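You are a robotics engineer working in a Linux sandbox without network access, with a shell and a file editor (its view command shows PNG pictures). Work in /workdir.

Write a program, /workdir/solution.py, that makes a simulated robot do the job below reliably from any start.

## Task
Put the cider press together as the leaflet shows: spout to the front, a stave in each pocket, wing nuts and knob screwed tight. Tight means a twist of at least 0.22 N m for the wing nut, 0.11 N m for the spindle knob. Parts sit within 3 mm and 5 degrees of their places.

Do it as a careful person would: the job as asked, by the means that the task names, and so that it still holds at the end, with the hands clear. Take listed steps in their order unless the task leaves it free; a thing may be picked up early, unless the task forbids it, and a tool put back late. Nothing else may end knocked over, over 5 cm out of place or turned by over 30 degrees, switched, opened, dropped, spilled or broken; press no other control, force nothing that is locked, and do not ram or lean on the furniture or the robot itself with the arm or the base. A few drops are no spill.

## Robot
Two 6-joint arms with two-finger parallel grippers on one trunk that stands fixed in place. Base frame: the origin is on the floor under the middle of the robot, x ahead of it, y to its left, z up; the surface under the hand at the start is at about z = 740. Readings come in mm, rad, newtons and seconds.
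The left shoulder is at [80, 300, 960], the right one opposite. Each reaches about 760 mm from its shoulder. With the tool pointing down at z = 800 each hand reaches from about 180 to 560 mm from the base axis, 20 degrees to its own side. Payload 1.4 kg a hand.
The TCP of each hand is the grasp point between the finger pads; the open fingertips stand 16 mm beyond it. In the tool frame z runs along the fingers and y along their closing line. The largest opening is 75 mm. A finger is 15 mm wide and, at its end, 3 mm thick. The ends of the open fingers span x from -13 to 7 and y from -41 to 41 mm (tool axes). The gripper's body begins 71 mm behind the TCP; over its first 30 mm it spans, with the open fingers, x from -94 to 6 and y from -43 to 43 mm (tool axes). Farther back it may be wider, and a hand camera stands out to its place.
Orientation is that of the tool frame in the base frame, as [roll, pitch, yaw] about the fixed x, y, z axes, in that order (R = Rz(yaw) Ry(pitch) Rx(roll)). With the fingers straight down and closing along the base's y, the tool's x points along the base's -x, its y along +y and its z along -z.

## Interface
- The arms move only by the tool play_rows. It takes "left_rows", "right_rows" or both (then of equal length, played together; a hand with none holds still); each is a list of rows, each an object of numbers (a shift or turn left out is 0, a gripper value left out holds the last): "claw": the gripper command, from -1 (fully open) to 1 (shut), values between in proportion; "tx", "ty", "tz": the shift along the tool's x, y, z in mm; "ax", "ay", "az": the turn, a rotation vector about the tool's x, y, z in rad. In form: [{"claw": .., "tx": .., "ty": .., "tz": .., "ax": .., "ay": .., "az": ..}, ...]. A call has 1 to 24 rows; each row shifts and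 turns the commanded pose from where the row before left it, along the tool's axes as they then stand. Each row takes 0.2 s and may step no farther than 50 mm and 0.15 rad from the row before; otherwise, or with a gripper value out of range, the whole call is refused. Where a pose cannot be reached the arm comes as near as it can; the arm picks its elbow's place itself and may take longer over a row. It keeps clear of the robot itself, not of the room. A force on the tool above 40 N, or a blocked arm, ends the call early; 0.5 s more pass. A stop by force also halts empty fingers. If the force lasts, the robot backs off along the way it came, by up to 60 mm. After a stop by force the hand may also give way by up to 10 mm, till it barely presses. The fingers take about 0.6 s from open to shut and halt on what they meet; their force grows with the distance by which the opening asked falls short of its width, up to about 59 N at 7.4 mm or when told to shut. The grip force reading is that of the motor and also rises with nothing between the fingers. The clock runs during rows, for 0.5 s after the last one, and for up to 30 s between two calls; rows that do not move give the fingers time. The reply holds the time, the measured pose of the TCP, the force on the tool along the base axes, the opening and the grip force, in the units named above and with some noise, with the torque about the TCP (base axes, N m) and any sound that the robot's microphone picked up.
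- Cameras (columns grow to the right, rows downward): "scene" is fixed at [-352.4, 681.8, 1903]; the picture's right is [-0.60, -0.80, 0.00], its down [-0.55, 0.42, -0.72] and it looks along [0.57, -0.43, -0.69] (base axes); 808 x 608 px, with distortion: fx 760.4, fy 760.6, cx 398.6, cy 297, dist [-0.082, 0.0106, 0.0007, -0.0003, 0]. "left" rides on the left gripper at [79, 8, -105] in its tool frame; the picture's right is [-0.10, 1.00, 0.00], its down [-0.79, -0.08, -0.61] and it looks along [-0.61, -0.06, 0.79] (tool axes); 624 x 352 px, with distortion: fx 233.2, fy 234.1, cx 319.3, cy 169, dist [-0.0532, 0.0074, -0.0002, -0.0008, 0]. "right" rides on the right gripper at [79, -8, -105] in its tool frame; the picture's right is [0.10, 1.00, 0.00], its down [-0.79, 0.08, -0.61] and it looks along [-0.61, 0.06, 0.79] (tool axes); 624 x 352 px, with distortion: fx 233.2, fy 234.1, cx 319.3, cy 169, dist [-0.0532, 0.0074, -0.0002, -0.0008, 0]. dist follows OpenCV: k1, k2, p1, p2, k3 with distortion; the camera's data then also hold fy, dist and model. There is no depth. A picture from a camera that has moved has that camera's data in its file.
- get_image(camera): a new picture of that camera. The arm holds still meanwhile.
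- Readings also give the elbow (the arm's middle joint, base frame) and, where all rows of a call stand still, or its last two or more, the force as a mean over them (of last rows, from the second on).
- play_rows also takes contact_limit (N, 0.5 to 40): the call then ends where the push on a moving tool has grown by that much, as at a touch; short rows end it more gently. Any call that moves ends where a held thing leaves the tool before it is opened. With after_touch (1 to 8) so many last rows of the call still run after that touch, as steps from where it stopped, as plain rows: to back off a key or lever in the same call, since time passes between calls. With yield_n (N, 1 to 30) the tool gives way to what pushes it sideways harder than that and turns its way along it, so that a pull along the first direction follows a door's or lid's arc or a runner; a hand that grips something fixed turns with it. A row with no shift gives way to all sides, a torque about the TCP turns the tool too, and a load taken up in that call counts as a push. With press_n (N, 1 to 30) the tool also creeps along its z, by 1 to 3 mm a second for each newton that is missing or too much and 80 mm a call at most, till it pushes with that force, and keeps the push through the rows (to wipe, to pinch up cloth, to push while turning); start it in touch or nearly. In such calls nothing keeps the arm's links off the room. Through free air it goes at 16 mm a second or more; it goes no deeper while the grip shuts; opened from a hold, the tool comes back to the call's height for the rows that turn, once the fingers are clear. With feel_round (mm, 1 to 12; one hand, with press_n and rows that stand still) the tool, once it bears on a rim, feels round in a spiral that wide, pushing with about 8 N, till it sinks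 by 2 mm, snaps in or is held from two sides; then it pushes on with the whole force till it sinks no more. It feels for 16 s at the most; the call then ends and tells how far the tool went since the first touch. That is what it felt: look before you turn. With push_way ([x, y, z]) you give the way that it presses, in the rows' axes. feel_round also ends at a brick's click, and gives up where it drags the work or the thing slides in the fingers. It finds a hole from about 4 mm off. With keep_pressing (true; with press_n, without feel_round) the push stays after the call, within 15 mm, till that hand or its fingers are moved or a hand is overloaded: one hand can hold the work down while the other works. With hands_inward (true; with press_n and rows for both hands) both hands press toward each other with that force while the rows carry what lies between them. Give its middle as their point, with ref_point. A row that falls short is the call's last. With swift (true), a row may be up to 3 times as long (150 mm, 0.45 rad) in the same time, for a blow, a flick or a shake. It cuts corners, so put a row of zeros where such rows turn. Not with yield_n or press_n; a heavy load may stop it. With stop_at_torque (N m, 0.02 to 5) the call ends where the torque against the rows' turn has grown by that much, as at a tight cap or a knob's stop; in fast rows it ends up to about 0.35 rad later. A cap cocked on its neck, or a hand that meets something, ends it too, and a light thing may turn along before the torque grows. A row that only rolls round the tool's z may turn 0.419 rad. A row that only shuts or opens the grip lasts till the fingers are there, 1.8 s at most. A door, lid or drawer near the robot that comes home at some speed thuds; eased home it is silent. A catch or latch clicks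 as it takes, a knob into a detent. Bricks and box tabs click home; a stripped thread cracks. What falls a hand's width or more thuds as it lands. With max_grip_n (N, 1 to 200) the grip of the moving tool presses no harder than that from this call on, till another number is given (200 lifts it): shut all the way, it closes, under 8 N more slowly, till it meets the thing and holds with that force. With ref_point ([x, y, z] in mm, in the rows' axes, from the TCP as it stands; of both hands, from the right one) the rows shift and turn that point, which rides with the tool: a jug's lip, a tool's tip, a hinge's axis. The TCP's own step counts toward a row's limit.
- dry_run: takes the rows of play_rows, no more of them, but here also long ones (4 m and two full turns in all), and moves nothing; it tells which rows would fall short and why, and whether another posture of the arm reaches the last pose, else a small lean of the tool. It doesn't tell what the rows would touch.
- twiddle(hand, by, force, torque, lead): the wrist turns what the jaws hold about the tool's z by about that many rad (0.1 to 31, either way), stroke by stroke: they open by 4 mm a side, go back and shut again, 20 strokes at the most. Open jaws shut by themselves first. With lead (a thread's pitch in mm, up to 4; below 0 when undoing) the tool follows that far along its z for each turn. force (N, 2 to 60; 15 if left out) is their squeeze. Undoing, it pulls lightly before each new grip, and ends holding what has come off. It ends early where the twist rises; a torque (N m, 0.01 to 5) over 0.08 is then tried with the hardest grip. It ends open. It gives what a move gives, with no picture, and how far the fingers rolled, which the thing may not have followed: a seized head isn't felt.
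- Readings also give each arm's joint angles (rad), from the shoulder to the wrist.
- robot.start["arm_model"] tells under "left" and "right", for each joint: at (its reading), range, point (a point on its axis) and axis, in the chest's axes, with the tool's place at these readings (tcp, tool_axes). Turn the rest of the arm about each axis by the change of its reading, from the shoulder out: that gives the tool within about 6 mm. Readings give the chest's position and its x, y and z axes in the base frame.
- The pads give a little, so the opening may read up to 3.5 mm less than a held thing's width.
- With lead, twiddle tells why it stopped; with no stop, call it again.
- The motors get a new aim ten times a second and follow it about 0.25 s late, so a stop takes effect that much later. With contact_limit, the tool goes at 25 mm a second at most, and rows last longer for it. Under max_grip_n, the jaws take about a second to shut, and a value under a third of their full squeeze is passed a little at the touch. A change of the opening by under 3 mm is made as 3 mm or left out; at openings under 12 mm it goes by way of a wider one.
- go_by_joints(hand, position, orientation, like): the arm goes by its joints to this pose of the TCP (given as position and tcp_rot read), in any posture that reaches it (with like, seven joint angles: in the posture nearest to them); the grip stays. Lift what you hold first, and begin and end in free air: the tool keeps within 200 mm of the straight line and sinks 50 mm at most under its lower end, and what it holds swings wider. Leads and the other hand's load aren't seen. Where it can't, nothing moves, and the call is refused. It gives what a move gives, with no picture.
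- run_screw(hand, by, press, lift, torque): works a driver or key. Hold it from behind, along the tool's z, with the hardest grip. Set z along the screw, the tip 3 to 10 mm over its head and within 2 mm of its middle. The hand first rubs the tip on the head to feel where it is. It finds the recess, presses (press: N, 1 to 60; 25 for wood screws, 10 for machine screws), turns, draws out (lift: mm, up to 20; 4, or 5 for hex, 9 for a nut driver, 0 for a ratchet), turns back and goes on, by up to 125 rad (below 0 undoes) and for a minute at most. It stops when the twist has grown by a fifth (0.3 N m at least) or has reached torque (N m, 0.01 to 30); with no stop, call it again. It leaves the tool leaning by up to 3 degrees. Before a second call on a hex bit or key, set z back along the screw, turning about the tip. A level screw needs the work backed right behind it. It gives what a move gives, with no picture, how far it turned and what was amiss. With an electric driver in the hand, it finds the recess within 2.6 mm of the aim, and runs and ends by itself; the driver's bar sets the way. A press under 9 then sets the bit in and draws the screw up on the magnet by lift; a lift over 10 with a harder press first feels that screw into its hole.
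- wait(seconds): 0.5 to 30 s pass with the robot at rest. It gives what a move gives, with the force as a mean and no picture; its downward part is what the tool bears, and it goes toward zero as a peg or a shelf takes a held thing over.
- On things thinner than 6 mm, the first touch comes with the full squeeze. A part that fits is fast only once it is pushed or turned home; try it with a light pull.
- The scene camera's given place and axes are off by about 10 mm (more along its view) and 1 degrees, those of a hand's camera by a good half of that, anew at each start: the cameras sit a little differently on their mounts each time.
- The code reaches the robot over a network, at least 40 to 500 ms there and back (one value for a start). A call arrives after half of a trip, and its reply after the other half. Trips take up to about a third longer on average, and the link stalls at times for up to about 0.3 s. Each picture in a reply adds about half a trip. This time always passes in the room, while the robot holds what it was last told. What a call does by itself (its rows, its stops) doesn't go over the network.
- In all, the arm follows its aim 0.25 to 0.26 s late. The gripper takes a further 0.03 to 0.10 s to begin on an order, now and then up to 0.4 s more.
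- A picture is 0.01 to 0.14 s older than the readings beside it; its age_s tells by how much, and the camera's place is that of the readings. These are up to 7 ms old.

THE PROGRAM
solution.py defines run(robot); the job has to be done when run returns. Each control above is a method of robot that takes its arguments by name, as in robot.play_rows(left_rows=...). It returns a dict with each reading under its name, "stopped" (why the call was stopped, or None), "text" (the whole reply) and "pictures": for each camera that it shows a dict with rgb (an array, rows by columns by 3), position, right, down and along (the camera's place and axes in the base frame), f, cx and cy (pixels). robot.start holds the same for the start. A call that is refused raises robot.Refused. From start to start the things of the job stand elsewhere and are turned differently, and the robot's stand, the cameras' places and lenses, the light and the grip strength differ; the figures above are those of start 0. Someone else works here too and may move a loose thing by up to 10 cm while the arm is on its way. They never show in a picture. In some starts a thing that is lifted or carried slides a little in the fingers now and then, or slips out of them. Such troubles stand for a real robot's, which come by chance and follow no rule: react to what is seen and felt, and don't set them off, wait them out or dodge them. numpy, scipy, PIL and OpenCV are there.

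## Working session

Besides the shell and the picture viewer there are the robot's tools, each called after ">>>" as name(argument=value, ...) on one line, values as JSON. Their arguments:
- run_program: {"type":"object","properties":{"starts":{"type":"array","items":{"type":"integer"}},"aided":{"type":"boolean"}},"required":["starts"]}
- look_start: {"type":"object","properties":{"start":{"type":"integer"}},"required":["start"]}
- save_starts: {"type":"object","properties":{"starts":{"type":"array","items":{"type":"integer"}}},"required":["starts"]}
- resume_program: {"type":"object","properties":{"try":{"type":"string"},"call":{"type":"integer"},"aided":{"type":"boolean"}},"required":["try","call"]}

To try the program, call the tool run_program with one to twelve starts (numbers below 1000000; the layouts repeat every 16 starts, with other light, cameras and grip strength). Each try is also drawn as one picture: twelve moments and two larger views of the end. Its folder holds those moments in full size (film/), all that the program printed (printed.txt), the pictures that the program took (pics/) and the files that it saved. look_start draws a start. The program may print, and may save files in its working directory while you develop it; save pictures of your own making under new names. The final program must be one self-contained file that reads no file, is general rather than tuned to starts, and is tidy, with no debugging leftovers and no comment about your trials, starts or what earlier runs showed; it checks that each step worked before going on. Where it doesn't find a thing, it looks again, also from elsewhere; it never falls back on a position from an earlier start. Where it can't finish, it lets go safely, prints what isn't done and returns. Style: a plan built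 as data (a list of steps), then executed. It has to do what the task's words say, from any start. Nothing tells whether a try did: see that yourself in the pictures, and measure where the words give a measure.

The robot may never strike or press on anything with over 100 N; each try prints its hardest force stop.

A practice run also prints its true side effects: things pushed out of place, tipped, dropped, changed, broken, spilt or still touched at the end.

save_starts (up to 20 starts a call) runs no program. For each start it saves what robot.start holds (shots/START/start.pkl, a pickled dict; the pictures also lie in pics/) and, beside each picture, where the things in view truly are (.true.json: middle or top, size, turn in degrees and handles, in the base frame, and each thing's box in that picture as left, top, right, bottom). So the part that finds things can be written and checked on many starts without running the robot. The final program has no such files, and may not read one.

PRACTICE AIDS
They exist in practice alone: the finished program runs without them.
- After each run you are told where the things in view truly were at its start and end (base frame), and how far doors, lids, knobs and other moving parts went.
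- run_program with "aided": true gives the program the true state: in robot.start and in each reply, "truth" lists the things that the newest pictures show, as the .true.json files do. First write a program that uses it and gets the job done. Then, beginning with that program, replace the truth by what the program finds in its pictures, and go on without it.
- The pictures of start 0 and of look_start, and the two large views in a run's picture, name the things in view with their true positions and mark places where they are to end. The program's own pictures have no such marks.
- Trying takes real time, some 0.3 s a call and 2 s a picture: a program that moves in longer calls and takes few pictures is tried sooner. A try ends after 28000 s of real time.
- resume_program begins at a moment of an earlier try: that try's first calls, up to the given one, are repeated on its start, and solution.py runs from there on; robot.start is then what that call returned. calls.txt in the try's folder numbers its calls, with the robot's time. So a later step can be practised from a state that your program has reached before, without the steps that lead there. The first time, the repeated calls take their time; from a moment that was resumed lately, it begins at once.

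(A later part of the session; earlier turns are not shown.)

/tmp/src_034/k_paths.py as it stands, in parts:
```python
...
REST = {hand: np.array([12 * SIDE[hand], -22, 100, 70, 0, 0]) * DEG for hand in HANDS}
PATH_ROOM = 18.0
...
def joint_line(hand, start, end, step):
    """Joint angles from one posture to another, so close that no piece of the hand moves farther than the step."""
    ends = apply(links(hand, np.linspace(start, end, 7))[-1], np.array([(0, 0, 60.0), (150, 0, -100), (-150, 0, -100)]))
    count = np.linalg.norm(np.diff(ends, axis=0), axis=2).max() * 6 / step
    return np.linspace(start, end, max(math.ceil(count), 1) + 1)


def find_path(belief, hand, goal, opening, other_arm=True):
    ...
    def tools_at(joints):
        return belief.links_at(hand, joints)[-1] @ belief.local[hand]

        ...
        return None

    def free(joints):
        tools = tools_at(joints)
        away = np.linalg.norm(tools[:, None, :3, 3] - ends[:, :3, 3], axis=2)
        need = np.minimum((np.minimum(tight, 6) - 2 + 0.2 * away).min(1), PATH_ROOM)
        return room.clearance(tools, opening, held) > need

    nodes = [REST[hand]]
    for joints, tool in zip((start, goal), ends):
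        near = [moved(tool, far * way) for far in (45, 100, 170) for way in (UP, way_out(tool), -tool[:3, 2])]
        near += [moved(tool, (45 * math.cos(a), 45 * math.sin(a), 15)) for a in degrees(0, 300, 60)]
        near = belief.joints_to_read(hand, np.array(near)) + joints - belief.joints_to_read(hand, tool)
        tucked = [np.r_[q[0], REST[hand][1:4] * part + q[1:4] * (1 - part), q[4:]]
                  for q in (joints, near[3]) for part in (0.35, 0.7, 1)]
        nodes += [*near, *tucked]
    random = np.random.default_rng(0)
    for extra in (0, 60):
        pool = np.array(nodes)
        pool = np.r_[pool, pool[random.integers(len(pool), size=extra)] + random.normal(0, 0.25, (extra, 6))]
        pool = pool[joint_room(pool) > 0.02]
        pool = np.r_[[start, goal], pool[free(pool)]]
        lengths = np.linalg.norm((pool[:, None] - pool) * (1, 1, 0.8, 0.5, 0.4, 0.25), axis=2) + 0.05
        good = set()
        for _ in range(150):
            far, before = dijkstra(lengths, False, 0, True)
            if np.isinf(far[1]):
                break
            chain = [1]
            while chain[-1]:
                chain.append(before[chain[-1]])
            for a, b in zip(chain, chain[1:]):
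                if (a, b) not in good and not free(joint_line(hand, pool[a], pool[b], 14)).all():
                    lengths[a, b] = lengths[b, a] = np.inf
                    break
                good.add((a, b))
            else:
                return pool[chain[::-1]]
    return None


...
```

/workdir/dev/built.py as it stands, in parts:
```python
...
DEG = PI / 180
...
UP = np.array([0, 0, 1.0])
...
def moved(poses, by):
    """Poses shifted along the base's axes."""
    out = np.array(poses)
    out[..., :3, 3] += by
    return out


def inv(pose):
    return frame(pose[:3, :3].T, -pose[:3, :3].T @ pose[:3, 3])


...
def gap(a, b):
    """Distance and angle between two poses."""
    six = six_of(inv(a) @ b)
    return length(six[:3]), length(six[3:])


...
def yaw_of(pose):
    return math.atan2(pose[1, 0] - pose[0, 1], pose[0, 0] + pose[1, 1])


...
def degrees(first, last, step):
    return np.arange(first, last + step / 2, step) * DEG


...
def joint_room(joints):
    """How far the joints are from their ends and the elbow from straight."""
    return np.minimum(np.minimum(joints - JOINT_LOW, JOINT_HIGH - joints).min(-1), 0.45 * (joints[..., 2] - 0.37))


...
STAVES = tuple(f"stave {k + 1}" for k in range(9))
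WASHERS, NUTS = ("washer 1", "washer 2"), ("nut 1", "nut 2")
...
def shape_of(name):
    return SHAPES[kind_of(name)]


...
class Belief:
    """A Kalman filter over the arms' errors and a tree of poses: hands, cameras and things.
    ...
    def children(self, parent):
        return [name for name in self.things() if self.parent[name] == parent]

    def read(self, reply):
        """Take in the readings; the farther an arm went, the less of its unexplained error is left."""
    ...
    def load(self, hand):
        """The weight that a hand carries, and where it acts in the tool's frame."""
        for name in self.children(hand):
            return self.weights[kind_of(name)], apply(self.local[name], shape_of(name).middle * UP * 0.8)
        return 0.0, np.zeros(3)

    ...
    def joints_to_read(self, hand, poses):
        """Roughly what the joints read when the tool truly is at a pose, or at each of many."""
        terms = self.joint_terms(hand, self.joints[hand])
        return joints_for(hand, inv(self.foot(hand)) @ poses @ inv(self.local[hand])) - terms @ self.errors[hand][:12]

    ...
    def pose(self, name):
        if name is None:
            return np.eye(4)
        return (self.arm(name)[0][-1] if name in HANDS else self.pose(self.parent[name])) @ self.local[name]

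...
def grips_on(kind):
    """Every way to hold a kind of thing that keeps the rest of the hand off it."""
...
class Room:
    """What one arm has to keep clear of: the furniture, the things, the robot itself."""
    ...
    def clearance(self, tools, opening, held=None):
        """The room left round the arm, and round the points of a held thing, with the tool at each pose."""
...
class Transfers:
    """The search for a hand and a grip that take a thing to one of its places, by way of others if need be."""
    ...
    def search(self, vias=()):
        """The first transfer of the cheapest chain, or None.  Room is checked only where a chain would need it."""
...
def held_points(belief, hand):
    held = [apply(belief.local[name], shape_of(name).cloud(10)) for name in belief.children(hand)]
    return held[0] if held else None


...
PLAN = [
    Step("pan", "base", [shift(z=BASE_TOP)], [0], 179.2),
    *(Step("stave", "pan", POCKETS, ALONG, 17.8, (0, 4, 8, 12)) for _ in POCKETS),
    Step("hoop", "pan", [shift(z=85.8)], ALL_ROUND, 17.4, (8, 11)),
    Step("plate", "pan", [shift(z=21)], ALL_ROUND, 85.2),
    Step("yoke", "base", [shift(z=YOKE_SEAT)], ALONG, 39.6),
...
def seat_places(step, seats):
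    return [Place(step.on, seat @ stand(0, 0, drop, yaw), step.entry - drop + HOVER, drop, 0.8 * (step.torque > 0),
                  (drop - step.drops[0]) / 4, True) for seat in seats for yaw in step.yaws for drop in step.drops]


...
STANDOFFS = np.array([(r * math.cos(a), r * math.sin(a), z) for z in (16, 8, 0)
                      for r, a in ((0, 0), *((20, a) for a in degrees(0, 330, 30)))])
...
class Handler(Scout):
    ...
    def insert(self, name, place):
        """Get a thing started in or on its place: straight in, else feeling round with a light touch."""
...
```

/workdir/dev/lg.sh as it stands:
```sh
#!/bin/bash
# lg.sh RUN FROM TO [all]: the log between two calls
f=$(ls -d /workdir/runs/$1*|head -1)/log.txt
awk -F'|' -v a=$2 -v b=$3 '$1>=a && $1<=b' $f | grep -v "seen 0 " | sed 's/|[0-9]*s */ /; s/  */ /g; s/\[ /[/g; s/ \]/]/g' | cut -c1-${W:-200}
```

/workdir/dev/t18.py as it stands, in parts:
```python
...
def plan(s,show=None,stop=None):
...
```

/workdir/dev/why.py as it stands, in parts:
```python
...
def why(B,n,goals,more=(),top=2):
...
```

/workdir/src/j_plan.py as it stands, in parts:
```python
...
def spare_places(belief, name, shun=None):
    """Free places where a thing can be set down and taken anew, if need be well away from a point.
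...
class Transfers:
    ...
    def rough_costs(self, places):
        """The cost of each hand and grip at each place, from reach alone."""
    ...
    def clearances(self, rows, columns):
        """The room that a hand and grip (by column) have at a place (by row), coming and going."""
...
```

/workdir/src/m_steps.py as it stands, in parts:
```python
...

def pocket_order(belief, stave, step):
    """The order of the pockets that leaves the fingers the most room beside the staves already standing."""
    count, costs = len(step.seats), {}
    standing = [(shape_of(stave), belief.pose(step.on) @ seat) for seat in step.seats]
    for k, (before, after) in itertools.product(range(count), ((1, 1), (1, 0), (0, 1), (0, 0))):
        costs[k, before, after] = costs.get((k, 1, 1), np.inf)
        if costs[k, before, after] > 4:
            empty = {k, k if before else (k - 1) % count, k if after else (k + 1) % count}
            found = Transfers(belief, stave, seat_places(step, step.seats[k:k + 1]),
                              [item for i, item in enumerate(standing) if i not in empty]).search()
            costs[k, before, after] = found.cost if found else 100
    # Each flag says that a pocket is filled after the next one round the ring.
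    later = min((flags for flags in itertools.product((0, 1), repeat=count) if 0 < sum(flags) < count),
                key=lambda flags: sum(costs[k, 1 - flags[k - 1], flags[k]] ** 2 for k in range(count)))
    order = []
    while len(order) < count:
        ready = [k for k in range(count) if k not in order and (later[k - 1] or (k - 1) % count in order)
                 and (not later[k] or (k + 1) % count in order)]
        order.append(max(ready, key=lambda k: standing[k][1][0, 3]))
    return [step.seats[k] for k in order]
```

>>> resume_program(try="019_start0", call=197)

```text
start 0: the program ran to its end; ended at 455 s after 27 calls; force stops 0; side effects: press stave7 is still touched; picture: runs/035_start0/film.png
truly, at the start (base frame, mm): juice pan middle [364.0, -302.0, 752.0], turned 85.0 degrees; oak stave middle [307.0, 337.0, 796.0], turned -96.0 degrees; oak stave middle [303.0, 303.0, 796.0], turned -96.0 degrees; oak stave middle [300.0, 269.0, 796.0], turned -96.0 degrees; oak stave middle [296.0, 235.0, 796.0], turned -96.0 degrees; oak stave middle [293.0, 201.0, 796.0], turned -96.0 degrees; oak stave middle [371.0, 313.0, 796.0], turned -96.0 degrees; oak stave middle [367.0, 279.0, 796.0], turned -96.0 degrees; oak stave middle [364.0, 245.0, 796.0], turned -96.0 degrees; oak stave middle [360.0, 211.0, 796.0], turned -96.0 degrees; basket hoop middle [613.0, 237.0, 750.0], turned 102.0 degrees; pressing plate middle [519.0, 449.0, 790.0], turned 140.0 degrees; press yoke middle [679.0, 59.0, 792.0], turned -178.0 degrees; post washer middle [309.0, 16.0, 755.0], turned -79.0 degrees; post washer middle [319.0, -35.0, 755.0], turned -79.0 degrees; hand wheel middle [545.0, -217.0, 746.0], turned -88.0 degrees
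truly, at the end (base frame, mm): juice pan middle [432.0, -1.0, 778.0], turned -90.0 degrees; oak stave middle [417.0, 47.0, 820.0], turned 120.0 degrees; oak stave middle [487.0, 35.0, 820.0], turned -140.0 degrees; oak stave middle [454.0, 54.0, 820.0], turned -100.0 degrees; oak stave middle [500.0, -1.0, 820.0], turned 180.0 degrees; oak stave middle [488.0, -37.0, 820.0], turned -40.0 degrees; oak stave middle [370.0, 313.0, 796.0], turned -96.0 degrees; oak stave middle [367.0, 279.0, 796.0], turned -96.0 degrees; oak stave middle [376.0, 241.0, 992.0], turned -95.0 degrees; oak stave middle [417.0, -49.0, 820.0], turned -121.0 degrees; basket hoop middle [613.0, 237.0, 750.0], turned 102.0 degrees; pressing plate middle [519.0, 449.0, 790.0], turned 140.0 degrees; press yoke middle [679.0, 59.0, 792.0], turned -178.0 degrees; post washer middle [319.0, -35.0, 755.0], turned -79.0 degrees; hand wheel middle [545.0, -217.0, 746.0], turned -88.0 degrees; wing nut middle [293.0, 134.0, 751.0], turned -111.0 degrees
resumed /workdir/runs/019_start0/c0197.pkl step 7 off 1.5
stave: the left arm finds no free path
stave: the left arm finds no free path
stave: the left arm finds no free path
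stave: the left arm finds no free path
stave: the left arm finds no free path
stave: the left arm finds no free path
stave: the left arm finds no free path
stave: the left arm finds no free path
stave: the left arm finds no free path
stave: the left arm finds no free path
step 7 MISHAP the stave is not in its place
```

```bash
cd /workdir; W=170 dev/lg.sh 035 197 210 | grep -v " ok sup"; cat > /tmp/t.py <<'E'
import sys;sys.path.insert(0,'dev')
from built import *
import pickle,glob
np.set_printoptions(precision=1,suppress=True,linewidth=190)
f=sorted(glob.glob('runs/035_start0/v*.pkl'))[2];print(f)
d=pickle.load(open(f,'rb'));B=Belief();B.__dict__.update(d['belief']);B.tools={}
n=B.children('left')[0];print(n,B.pose(n)[:3,3])
_,_,J=pickle.load(open('runs/019_start0/c0197.pkl','rb'));seat=J['seats']['stave'][0];print(seat[:3,3])
g=grips_on('stave');held=min(g,key=lambda x:sum(np.array(gap(x.pose,inv(B.local[n])))*(1,50)))
t=Transfers(B,n,seat_places(PLAN[1],[seat]),held=held).search();place=t.place;print(t.cost,place.drop,place.rise,held.width)
T=moved(B.pose('pan')@place.pose@inv(B.local[n]),place.rise*UP)
tools=np.array([moved(T,w) for w in STANDOFFS]);q=B.joints_to_read('left',tools)
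print(Room(B,'left').clearance(tools,10,held_points(B,'left')).reshape(3,-1));print(Room(B,'left').clearance(tools,10).reshape(3,-1));print(100*joint_room(q).reshape(3,-1));print(q[0]/DEG,T)
E
python /tmp/t.py; cat /tmp/f1.txt | sed 's/  */ /g'
```

```text
197 FETCH stave 7 left w 10 tilt 55 at [361.2 243.9 745.9]
197 travel left
198 play 14 l [325.6 244.9 894.3] F[1.5 -1. 1.] T[0.02, 0.08, 0.04] w18.0
200 play 3 l [338.7 245. 870.5] F[3.8 0.5 0.] T[0.05, 0.09, -0.09] w18.0
202 play 2 l [348.3 243.8 851.3] F[-0.3 -0.2 1.5] T[0.03, 0.05, 0.0] w18.0
203 play 1 l [348.4 243.9 851.] F[1. -0.4 -0.6] T[-0.02, -0.03, 0.02] w9.0
204 play 4 l [349.1 243.9 879.3] F[0.4 -1.1 -2.4] T[0.01, -0.04, 0.03] w9.0
205 PUT stave 7 pan [9.7 -55.1 15.2] yaw 100 tilt 55 drop 12
206 play 17 r [294.3 -348.8 1086.4] F[-1.1 1.8 -3.1] T[-0.03, -0.05, -0.03] w75.0
206 travel left
206 MISHAP the left arm finds no free path
207 play 3 l [349.5 243.4 898.5] F[0.6 -0.4 -2.] T[0.01, -0.03, 0.01] w9.0
208 PUT stave 7 pan [9.7 -55.1 15.2] yaw 100 tilt 54 drop 12
208 travel left
208 MISHAP the left arm finds no free path
209 play 3 l [350.4 242.8 918.] F[0.8 0.2 -1.8] T[-0.04, -0.05, -0.03] w9.0
210 PUT stave 7 pan [9.7 -55.1 15.2] yaw 100 tilt 54 drop 12
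210 travel left
210 MISHAP the left arm finds no free path
runs/035_start0/v0205.pkl
stave 7 [362.4 243.6 774.4]
[  9.7 -55.1   3.2]
7.150596606379453 12 14.8 10
[[ 1.8 -2.7 -7.  -3.8  5.7  2.5 -6.6 -6.6 -5.5 -9.  -8.6 -5.6 -3.6]
 [ 1.8 -2.7 -7.  -3.8  5.6  2.5 -6.6 -6.6 -8.7 -9.5 -5.3 -5.5 -3.6]
 [ 1.8 -2.7 -7.  -3.9  5.5  2.5 -6.7 -6.6 -7.7 -7.1 -6.1 -6.7 -5.9]]
[[ 2.4  2.1  7.7 15.1 15.   9.2  3.5 -2.6 -5.5 -9.  -8.6 -5.6 -3.6]
 [ 6.5  1.3  2.9 12.5 17.2 12.3  3.2 -5.5 -8.7 -9.5 -5.3 -5.5 -3.6]
 [ 2.5  0.7  2.6 12.  11.6  9.9  5.  -2.4 -7.7 -7.1 -6.1 -6.7 -5.9]]
[[48.  45.1 48.1 51.  53.  53.6 52.7 50.5 47.5 44.5 42.4 41.7 42.7]
 [48.8 45.9 49.  51.8 53.8 54.4 53.5 51.3 48.3 45.4 43.3 42.6 43.6]
 [49.6 46.7 49.7 52.6 54.5 55.2 54.3 52.1 49.1 46.2 44.1 43.4 44.4]]
[-53.8  36.6  82.3  27.4 -45.4 -52.5] [[ -0.6  -0.2   0.8 442.3]
 [ -0.1   1.    0.1 -58.9]
 [ -0.8   0.   -0.6 893.1]
 [  0.    0.    0.    1. ]]
1: pa rw3t15c3 rw32t30c2 lw32t25c12d12 FAIL lw32t10c7d8 lw10t20c7d8 lw10t40c1 lw10t40c1 lw10t10c4 lw10t20c2 ho lw14t15c5 pl lw30t25c1 yo rw26Lt35/20c46>rw10t25/65c6 wa rw25t15c6 wa FAIL nu rw19t20c5 nu lw45t5/85c5 wh rw33t30c7 kn rw26t35c4 108s
4: aside rw10t62/65c8>> pa rw3t25c3 rw32t40c2 rw32t55c3 FAIL lw10t60c6 lw10t70c6 lw10t60c2 lw10t40c1 lw32t30c10d12 lw10t30c3 ho [drag left t40 90]lw14t40c6 pl lw30t45c1 yo rw22t60c31>rw27t40c2 wa rw25t25c6 wa lw25t35c8 nu rw45t30c2 nu rw45t6/95c7 wh rw7t20c28>rw7t30c9 kn rw26t45c4 54s
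5: aside lw7t66/70c15> pa FAIL lw32t40c8 FAIL FAIL lw10t70c3 lw10t70c3 lw32t20c2 lw10t35c4 lw10t25c3 lw10t35c3 ho lw14t45c9 pl [yoke lw27t60c9>]lw30t80c9 yo lw27t60c3 wa lw25t35c8 wa lw25t45c9 nu lw45t40c3 nu rw45t1/95c6 wh [drag right t35 90][drag right t35 90][drag right t25 90][drag left t25 90][drag left t25 90]LOOP kn rw26t45c21>lw26t55c4 57s
6: aside FAIL pa rw3t45c4 lw32t25c2 lw10t35c2 lw32t5c4 lw10t20c7d8 lw10t40c1 lw10t40c1 lw10t60c8d8 lw10t10c1 lw10t20c2 ho lw14t0c4 pl lw30t25c1 yo lw22t50c27>lw34t40c1 wa lw25t15c6 wa rw25t30c7 nu lw45t20c3 nu rw45t35/60c5 wh rw7t20c27>lw7t30c8 kn lw26t35c4 55s
9: aside rw22t59c13> pa rw3t35c4 rw32t45c2 lw32t45c2 FAIL lw10t70c4 lw10t75c2 lw32t20c2 lw10t35c4 lw10t25c2 lw10t35c3 ho lw14t40c6 pl lw30t40c1 yo rw27t45c3 wa rw25t30c7 wa lw25t30c7 nu rw45t35c3 nu FAIL wh [drag right t25 90][drag right t25 90][drag right t25 90][drag right t25 90][drag right t25 90]LOOP kn rw26t45c5 80s
11: aside rw10t58/65c6>> pa rw3t20c3 lw32t30c2 lw10t30c9 lw32t10c8d8 lw10t20c7d8 lw10t0c2 lw10t10c4 lw10t15c1 lw10t35c4 lw10t60c8d8 ho lw14t15c5 pl lw30t25c1 yo rw34t50c4 wa rw25t20c6 wa FAIL nu lw45t9/90c8 nu rw45t20c3 wh rw33t30c7 kn rw26t40c4 61s
12: pa rw3t35c3 rw32t60c2 lw32t30c2 lw10t45c5 lw10t60c6 lw10t70c4 lw10t40c1 lw10t10c3 lw10t15c1 lw10t35c3 ho lw14t30c6 pl lw30t25c1 yo rw22t70c29>rw27t45c3 wa lw25t20c6 wa rw25t25c7 nu lw45t25c2 nu lw45t26/70c5 wh rw7t15c24>lw33t30c7 kn rw26t45c5 47s
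13: aside lw7t59c9>> pa rw3t40c5 lw32t35c3 rw32t60c3 lw10t60c10d4 lw10t70c4 lw10t70c3 lw32t15c2 lw10t35c4 lw10t15c2 lw10t35c3 ho lw14t30c6 pl lw30t60c1 yo lw22t60c30>lw27t40c2 wa lw25t25c6 wa rw25t35c8 nu lw45t6/80c6 nu lw45t29/65c8 wh rw7t25c29>lw7t30c9 kn rw26t45c21>lw26t45c4 56s
```

```bash
cd /workdir; python - <<'E'
def sub(p,a,b,n=1):
    s=open(p).read();assert s.count(a)>=1,(p,a);open(p,'w').write(s.replace(a,b) if n==0 else s.replace(a,b,n))
p='src/m_steps.py';s=open(p).read()
s=s[:s.index('def pocket_order')]+'''def pocket_order(belief, stave, step):
    """The order of the pockets, planned backward: the one that is easiest beside all the others comes last."""
    pan, left, order = belief.pose(step.on), list(step.seats), []
    while left:
        left.sort(key=lambda seat: (pan @ seat)[0, 3])
        costs = []
        while len(costs) < len(left) and min(costs, default=np.inf) > 4:
            seat = left[len(costs)]
            standing = [(shape_of(stave), pan @ other) for other in left if other is not seat]
            found = Transfers(belief, stave, seat_places(step, [seat]), standing, without=STAVES).search()
            costs.append(found.cost if found else 100)
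        order.insert(0, left.pop(int(np.argmin(costs))))
    return order
'''
open(p,'w').write(s)
p='src/k_paths.py';s=open(p).read()
a=s.index('    def free(joints):');b=s.index('    nodes = [REST')
s=s[:a]+'''    def pinch(joints):
        """For each posture: 0 with ample room, up to 1 with the least that will do, and beyond that infinity."""
        tools = tools_at(joints)
        away = np.linalg.norm(tools[:, None, :3, 3] - ends[:, :3, 3], axis=2)
        ample = np.minimum((np.minimum(tight, 6) - 2 + 0.2 * away).min(1), PATH_ROOM)
        least = np.minimum((np.minimum(tight, 4) - 2.1 + 0.02 * away).min(1), 6)
        part = np.maximum(ample - room.clearance(tools, opening, held), 0) / (ample - least)
        return np.where(part > 1, np.inf, part)

'''+s[b:]
s=s.replace("pool[free(pool)]]","pool[pinch(pool) <= 1]]")
a=s.index('        good = set()');b=s.index('            else:\n                return pool')
s=s[:a]+'''        checked = set()
        for attempt in range(400):
            far, before = dijkstra(lengths, False, 0, True)
            if np.isinf(far[1]):
                break
            chain = [1]
            while chain[-1]:
                chain.append(before[chain[-1]])
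            for a, b in zip(chain, chain[1:]):
                if (a, b) not in checked:
                    checked |= {(a, b), (b, a)}
                    worst = pinch(joint_line(hand, pool[a], pool[b], 12))
                    lengths[a, b] = lengths[b, a] = lengths[a, b] * (1 + 10 * worst.mean()) + 3 * worst.max() ** 2
                    if worst.max() > (attempt > 300):
                        break
'''+s[b:]
open(p,'w').write(s)
E
python dev/build.py; timeout 570 python dev/why.py 5:0 6:a; cat > /tmp/t.py <<'E'
import sys;sys.path.insert(0,'dev')
from why import *
import t18;t18.pocket_order=lambda B,n,st:list(st.seats)
B,n,g=plan(9,['none'],17)
V=[v for v in spare_places(B,n) if v.parent];print(len(V),B.pose('rack')[:3,3])
why(B,n,V)
for s in (1,11):
    B,n,g=plan(s,['none'],14);print([(m,B.pose(m)[:3,3].round(),round(yaw_of(B.pose(m))/DEG)) for m in ('rest',n,*NUTS)])
    for w in ([],NUTS):
      T=Transfers(B,n,g,without=w);C=T.rough_costs(T.places)[0];c=np.flatnonzero(np.isfinite(C));cl=T.clearances(np.zeros(len(c),int),c);G=len(T.grips)
      for k in np.argsort(-cl)[:8]:
        t=B.pose(n)@T.grips[c[k]%G].pose;print('  ',c[k]//G,'%.1f'%cl[k],'tilt',round(math.degrees(math.acos(-t[2,2]))),'heading',round(math.degrees(math.atan2(-t[0,1],t[1,1]))),end=';')
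      print()
E
python /tmp/t.py
```

```text
== 5:0
pan at [ 517. -289.  740.] rise 20.0 goal [595.  97. 765.] grips 720 reach start [  0 264] goal [52  0] both [0 0]
  start ok 243 of 264 [(('r', 3), [0, 45])]
  goal ok 38 of 52 [(('l', 3), [30, 50])]
== 6:a
yoke at [651. 129. 770.] rise 20.0 goal [ 358. -500.  740.] grips 2026 reach start [201 228] goal [ 554 1939] both [ 43 226]
  start ok 21 of 429 [(('l', 22), [23, 45]), (('l', 25.5), [15, 47])]
  goal ok 366 of 900 [(('l', 7.4), [50, 70]), (('l', 9.6), [55, 60]), (('l', 22), [30, 50]), (('r', 7.4), [0, 80]), (('r', 9.6), [5, 80]), (('r', 22), [12, 70]), (('r', 25.5), [5, 56]), (('r', 26.8), [20, 65]), (('r', 33.6), [5, 55])]
12 [440.12 251.13 739.78]
wheel at [ 652. -204.  740.] rise 20.0 goal [431. 228. 765.] grips 336 reach start [ 0 35] goal [270  45] both [ 0 15]
  start ok 5 of 35 [(('r', 7), [20, 25]), (('r', 33.4), [30])]
  goal ok 553 of 900 [(('l', 7), [0, 30]), (('l', 11.5), [0, 30]), (('l', 33.4), [0, 30])]
[('rest', array([279.,  -1., 740.]), 175), ('washer 1', array([281.,  25., 754.]), 175), ('nut 1', array([285., -95., 740.]), 76), ('nut 2', array([296.,  95., 748.]), 141)]
   1 4.8 tilt 5 heading -5;   0 4.8 tilt 5 heading -5;   0 3.6 tilt 5 heading -20;   1 3.6 tilt 5 heading -20;   1 2.4 tilt 10 heading -35;   0 2.4 tilt 10 heading -35;   0 2.4 tilt 0 heading -155;   0 1.3 tilt 5 heading -155;
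   1 4.8 tilt 5 heading -5;   0 4.8 tilt 5 heading -5;   0 3.6 tilt 5 heading -20;   1 3.6 tilt 5 heading -20;   1 2.4 tilt 10 heading -35;   0 2.4 tilt 10 heading -35;   0 2.4 tilt 0 heading -155;   0 1.3 tilt 5 heading -155;
[('rest', array([320., -43., 740.]), -7), ('washer 2', array([324., -17., 754.]), -7), ('nut 1', array([307., 134., 751.]), -63), ('nut 2', array([ 321., -135.,  740.]), 106)]
   0 2.0 tilt 50 heading -22;   1 1.0 tilt 50 heading 23;   0 1.0 tilt 50 heading 23;   1 0.9 tilt 50 heading -22;   1 -0.6 tilt 40 heading 38;   0 -0.6 tilt 40 heading 38;   1 -0.8 tilt 50 heading -37;   0 -0.8 tilt 50 heading -37;
   0 2.0 tilt 50 heading -22;   1 1.0 tilt 50 heading 23;   0 1.0 tilt 50 heading 23;   1 0.9 tilt 50 heading -22;   1 -0.6 tilt 40 heading 38;   0 -0.6 tilt 40 heading 38;   1 -0.8 tilt 50 heading -37;   0 -0.8 tilt 50 heading -37;
```

```bash
cd /workdir; wc -l src/*.py; ls runs | tail -5; cat solution.py; cat dev/harness.py
```

```text
   201 src/a_geom.py
   138 src/b_mesh.py
    83 src/c_hand.py
   198 src/d_vision.py
    96 src/e_parts.py
   208 src/f_belief.py
    51 src/g_colour.py
   222 src/h_sight.py
   130 src/i_grips.py
   193 src/j_plan.py
   109 src/k_paths.py
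    87 src/l_arms.py
    40 src/m_steps.py
   114 src/n_look.py
   214 src/o_handle.py
    85 src/p_screw.py
   156 src/q_job.py
  2325 total
031_start0
032_start0
033_start0
034_start0
035_start0
import sys;sys.path.insert(0,'/workdir/dev')
from harness import *
def run(robot): steps(robot,last=11)
"""Development harness: logs calls, saves checkpoints, resumes."""
import sys,os,glob,pickle,time,json,traceback,functools
sys.path.insert(0,'/workdir/dev')
import built as S
from built import *
np.set_printoptions(precision=1,suppress=True,linewidth=190)
cv2.setNumThreads(1)
class Spy:
    def __init__(s,robot,n=0):
        s.robot,s.start,s.n,s.Refused=robot,robot.start,n,robot.Refused;s.f=open('log.txt','w');s.t=time.time();s.job=None;s.pic=0
    def say(s,*a): print('%d|%.0fs'%(s.n,time.time()-s.t),*a,file=s.f,flush=True)
    def __getattr__(s,name):
        def call(**k):
            r=getattr(s.robot,name)(**k);s.n+=1
            if name=='get_image':
                s.last=(k['camera'],r['pictures'][k['camera']],r.get('truth'))
            else:
                hs=[h for h in HANDS if h+'_rows' in k or k.get('hand')==h] or HANDS
                rows=k.get(hs[0]+'_rows',[]);extra={a:(np.round(b,2).tolist() if isinstance(b,(list,float)) else b) for a,b in k.items() if 'rows' not in a}
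                notes=[l for l in r['text'].split('\n') if not l.startswith(('time_s','left','right','chest'))]
                s.say('   ',name[:4],len(rows),extra or '',*[f"{h[0]} {np.array(r[h+'_position'])} F{np.array(r[h+'_wrist_force'])} T{r[h+'_ft_torque']} w{r[h+'_grip_width']}" for h in hs],*notes)
            return r
        return call
def wrap_all(spy):
    def wrap(cls,name,before=None,after=None):
        f=getattr(cls,name);f=getattr(f,'orig',f)
        def g(self,*a,**k):
            if before:before(self,*a,**k)
            r=f(self,*a,**k)
            if after:after(self,r,*a,**k)
            return r
        g.orig=f;setattr(cls,name,g)
    def viewed(j,v,cam):
        b=dict(j.belief.__dict__);b['cov']=b['cov'].astype('f4');v.n=spy.n
        pickle.dump(dict(cam=cam,pic={k:x for k,x in spy.last[1].items()},belief=b,truth=spy.last[2]),open(f'v{spy.n:04d}.pkl','wb'))
    wrap(Arms,'view',after=viewed)
    def matched(v,r,name,*a,**k):
        f=v.fits[name];spy.say('      ',v.camera[0].upper(),name,'ok' if r else 'NO','sup %.2f seen %d sur %.0f'%(f.support,f.seen,getattr(f,'surprise',-1)),*((f.offset[:3],f.offset[3:]/DEG) if hasattr(f,'offset') else ()))
        if hasattr(v,'n'):pickle.dump((v.belief.shapes(v.camera).keys().__len__(),{n:p for n,(s,p) in v.belief.shapes(v.camera).items()}),open(f'p{v.n:04d}.pkl','wb'))
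    wrap(View,'match',after=matched)
    wrap(View,'seek',after=lambda v,r,name,*a,**k:spy.say('      seek',name,r))
    def offed(j,r,name,place): spy.say('     off',name,r[:3],r[3:]/DEG)
    wrap(Handler,'off',after=offed)
    wrap(Handler,'doubt',after=lambda j,r,*a:spy.say('     doubt %.2f'%r,'weight %.2f'%j.belief.weights[kind_of(a[0])]))
    ti=lambda T:round(math.degrees(math.acos(min(1,-T[2,2]))))
    wrap(Handler,'fetch',before=lambda j,n,h,g:spy.say('FETCH',n,h,'w',g.width,'tilt',ti(j.belief.pose(n)@g.pose),'at',j.belief.pose(n)[:3,3]))
    wrap(Handler,'put',before=lambda j,n,p:spy.say('PUT',n,p.parent,p.pose[:3,3],'yaw %.0f'%(yaw_of(p.pose)/DEG),'tilt',ti(j.tool_for(n,p)),'drop',p.drop),after=lambda j,r,n,p:j.off(n,p))
    wrap(Arms,'twist',after=lambda j,r,h,ax:spy.say('     twist %.2f'%r,'lag',(j.short/DEG).round(1)))
    wrap(Scout,'travel',before=lambda j,h,*a:spy.say('  travel',h))
    wrap(Scout,'inspect',before=lambda j,n:spy.say('INSPECT',n))
    wrap(Scout,'find',before=lambda j,n:spy.say('FIND',n))
    wrap(Mishap,'__init__',before=lambda e,*a:spy.say('MISHAP',*a))
def save(job,spy,k,tag=''):
    d={a:b for a,b in job.__dict__.items() if a!='robot'};d['reply']={a:b for a,b in d['reply'].items() if a!='pictures'}
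    pickle.dump((spy.n,k,d),open('c%04d.pkl'%spy.n,'wb'));spy.say('CHECKPOINT',k,tag)
    with open('/workdir/dev/checkpoints.txt','a') as f:f.write(json.dumps([os.getcwd()+'/c%04d.pkl'%spy.n,d['reply']['left_position'],d['reply']['right_position']])+'\n')
def begin(robot):
    """The job and the number of the next step; resumes where a checkpoint has the same readings."""
    spy=Spy(robot);wrap_all(spy)
    if robot.start.get('time_s',0)==0 and 'scene' in robot.start.get('pictures',{}) and 'left_position' in robot.start:
        job=Job(spy);job.survey();job.robot.wait(seconds=0.5);save(job,spy,0);return job,spy,0
    r=robot.start;here=np.r_[r['left_position'],r['right_position']]
    C=[json.loads(l) for l in open('/workdir/dev/checkpoints.txt')][::-1]
    path=min(C,key=lambda c:round(np.abs(np.r_[c[1],c[2]]-here).max()))
    n,k,d=pickle.load(open(path[0],'rb'));print('resumed',path[0],'step',k,'off %.1f'%np.abs(np.r_[path[1],path[2]]-here).max())
    job=Job.__new__(Job);job.__dict__.update(d);job.robot=spy;spy.n=n;job.reply=r;job.__dict__.setdefault('free_seats',d.get('seats'));job.belief.__dict__.setdefault('weights',dict(WEIGHTS));job.belief.read(r);return job,spy,k
def steps(robot,last=99,count=99,only=None):
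    job,spy,k0=begin(robot)
    for k in only or range(k0,min(last+1,len(PLAN),k0+count)):
        t=time.time();n=spy.n
        try: job.do(PLAN[k])
        except Mishap as e: print('step',k,'MISHAP',e);break
        job.robot.wait(seconds=0.5);save(job,spy,k+1);print('step',k,PLAN[k].name,'done: call',spy.n,'(%d calls, %.0f s)'%(spy.n-n,time.time()-t))
    return job,spy
def whole(robot):
    job,spy=steps(robot);job.withdraw()
```

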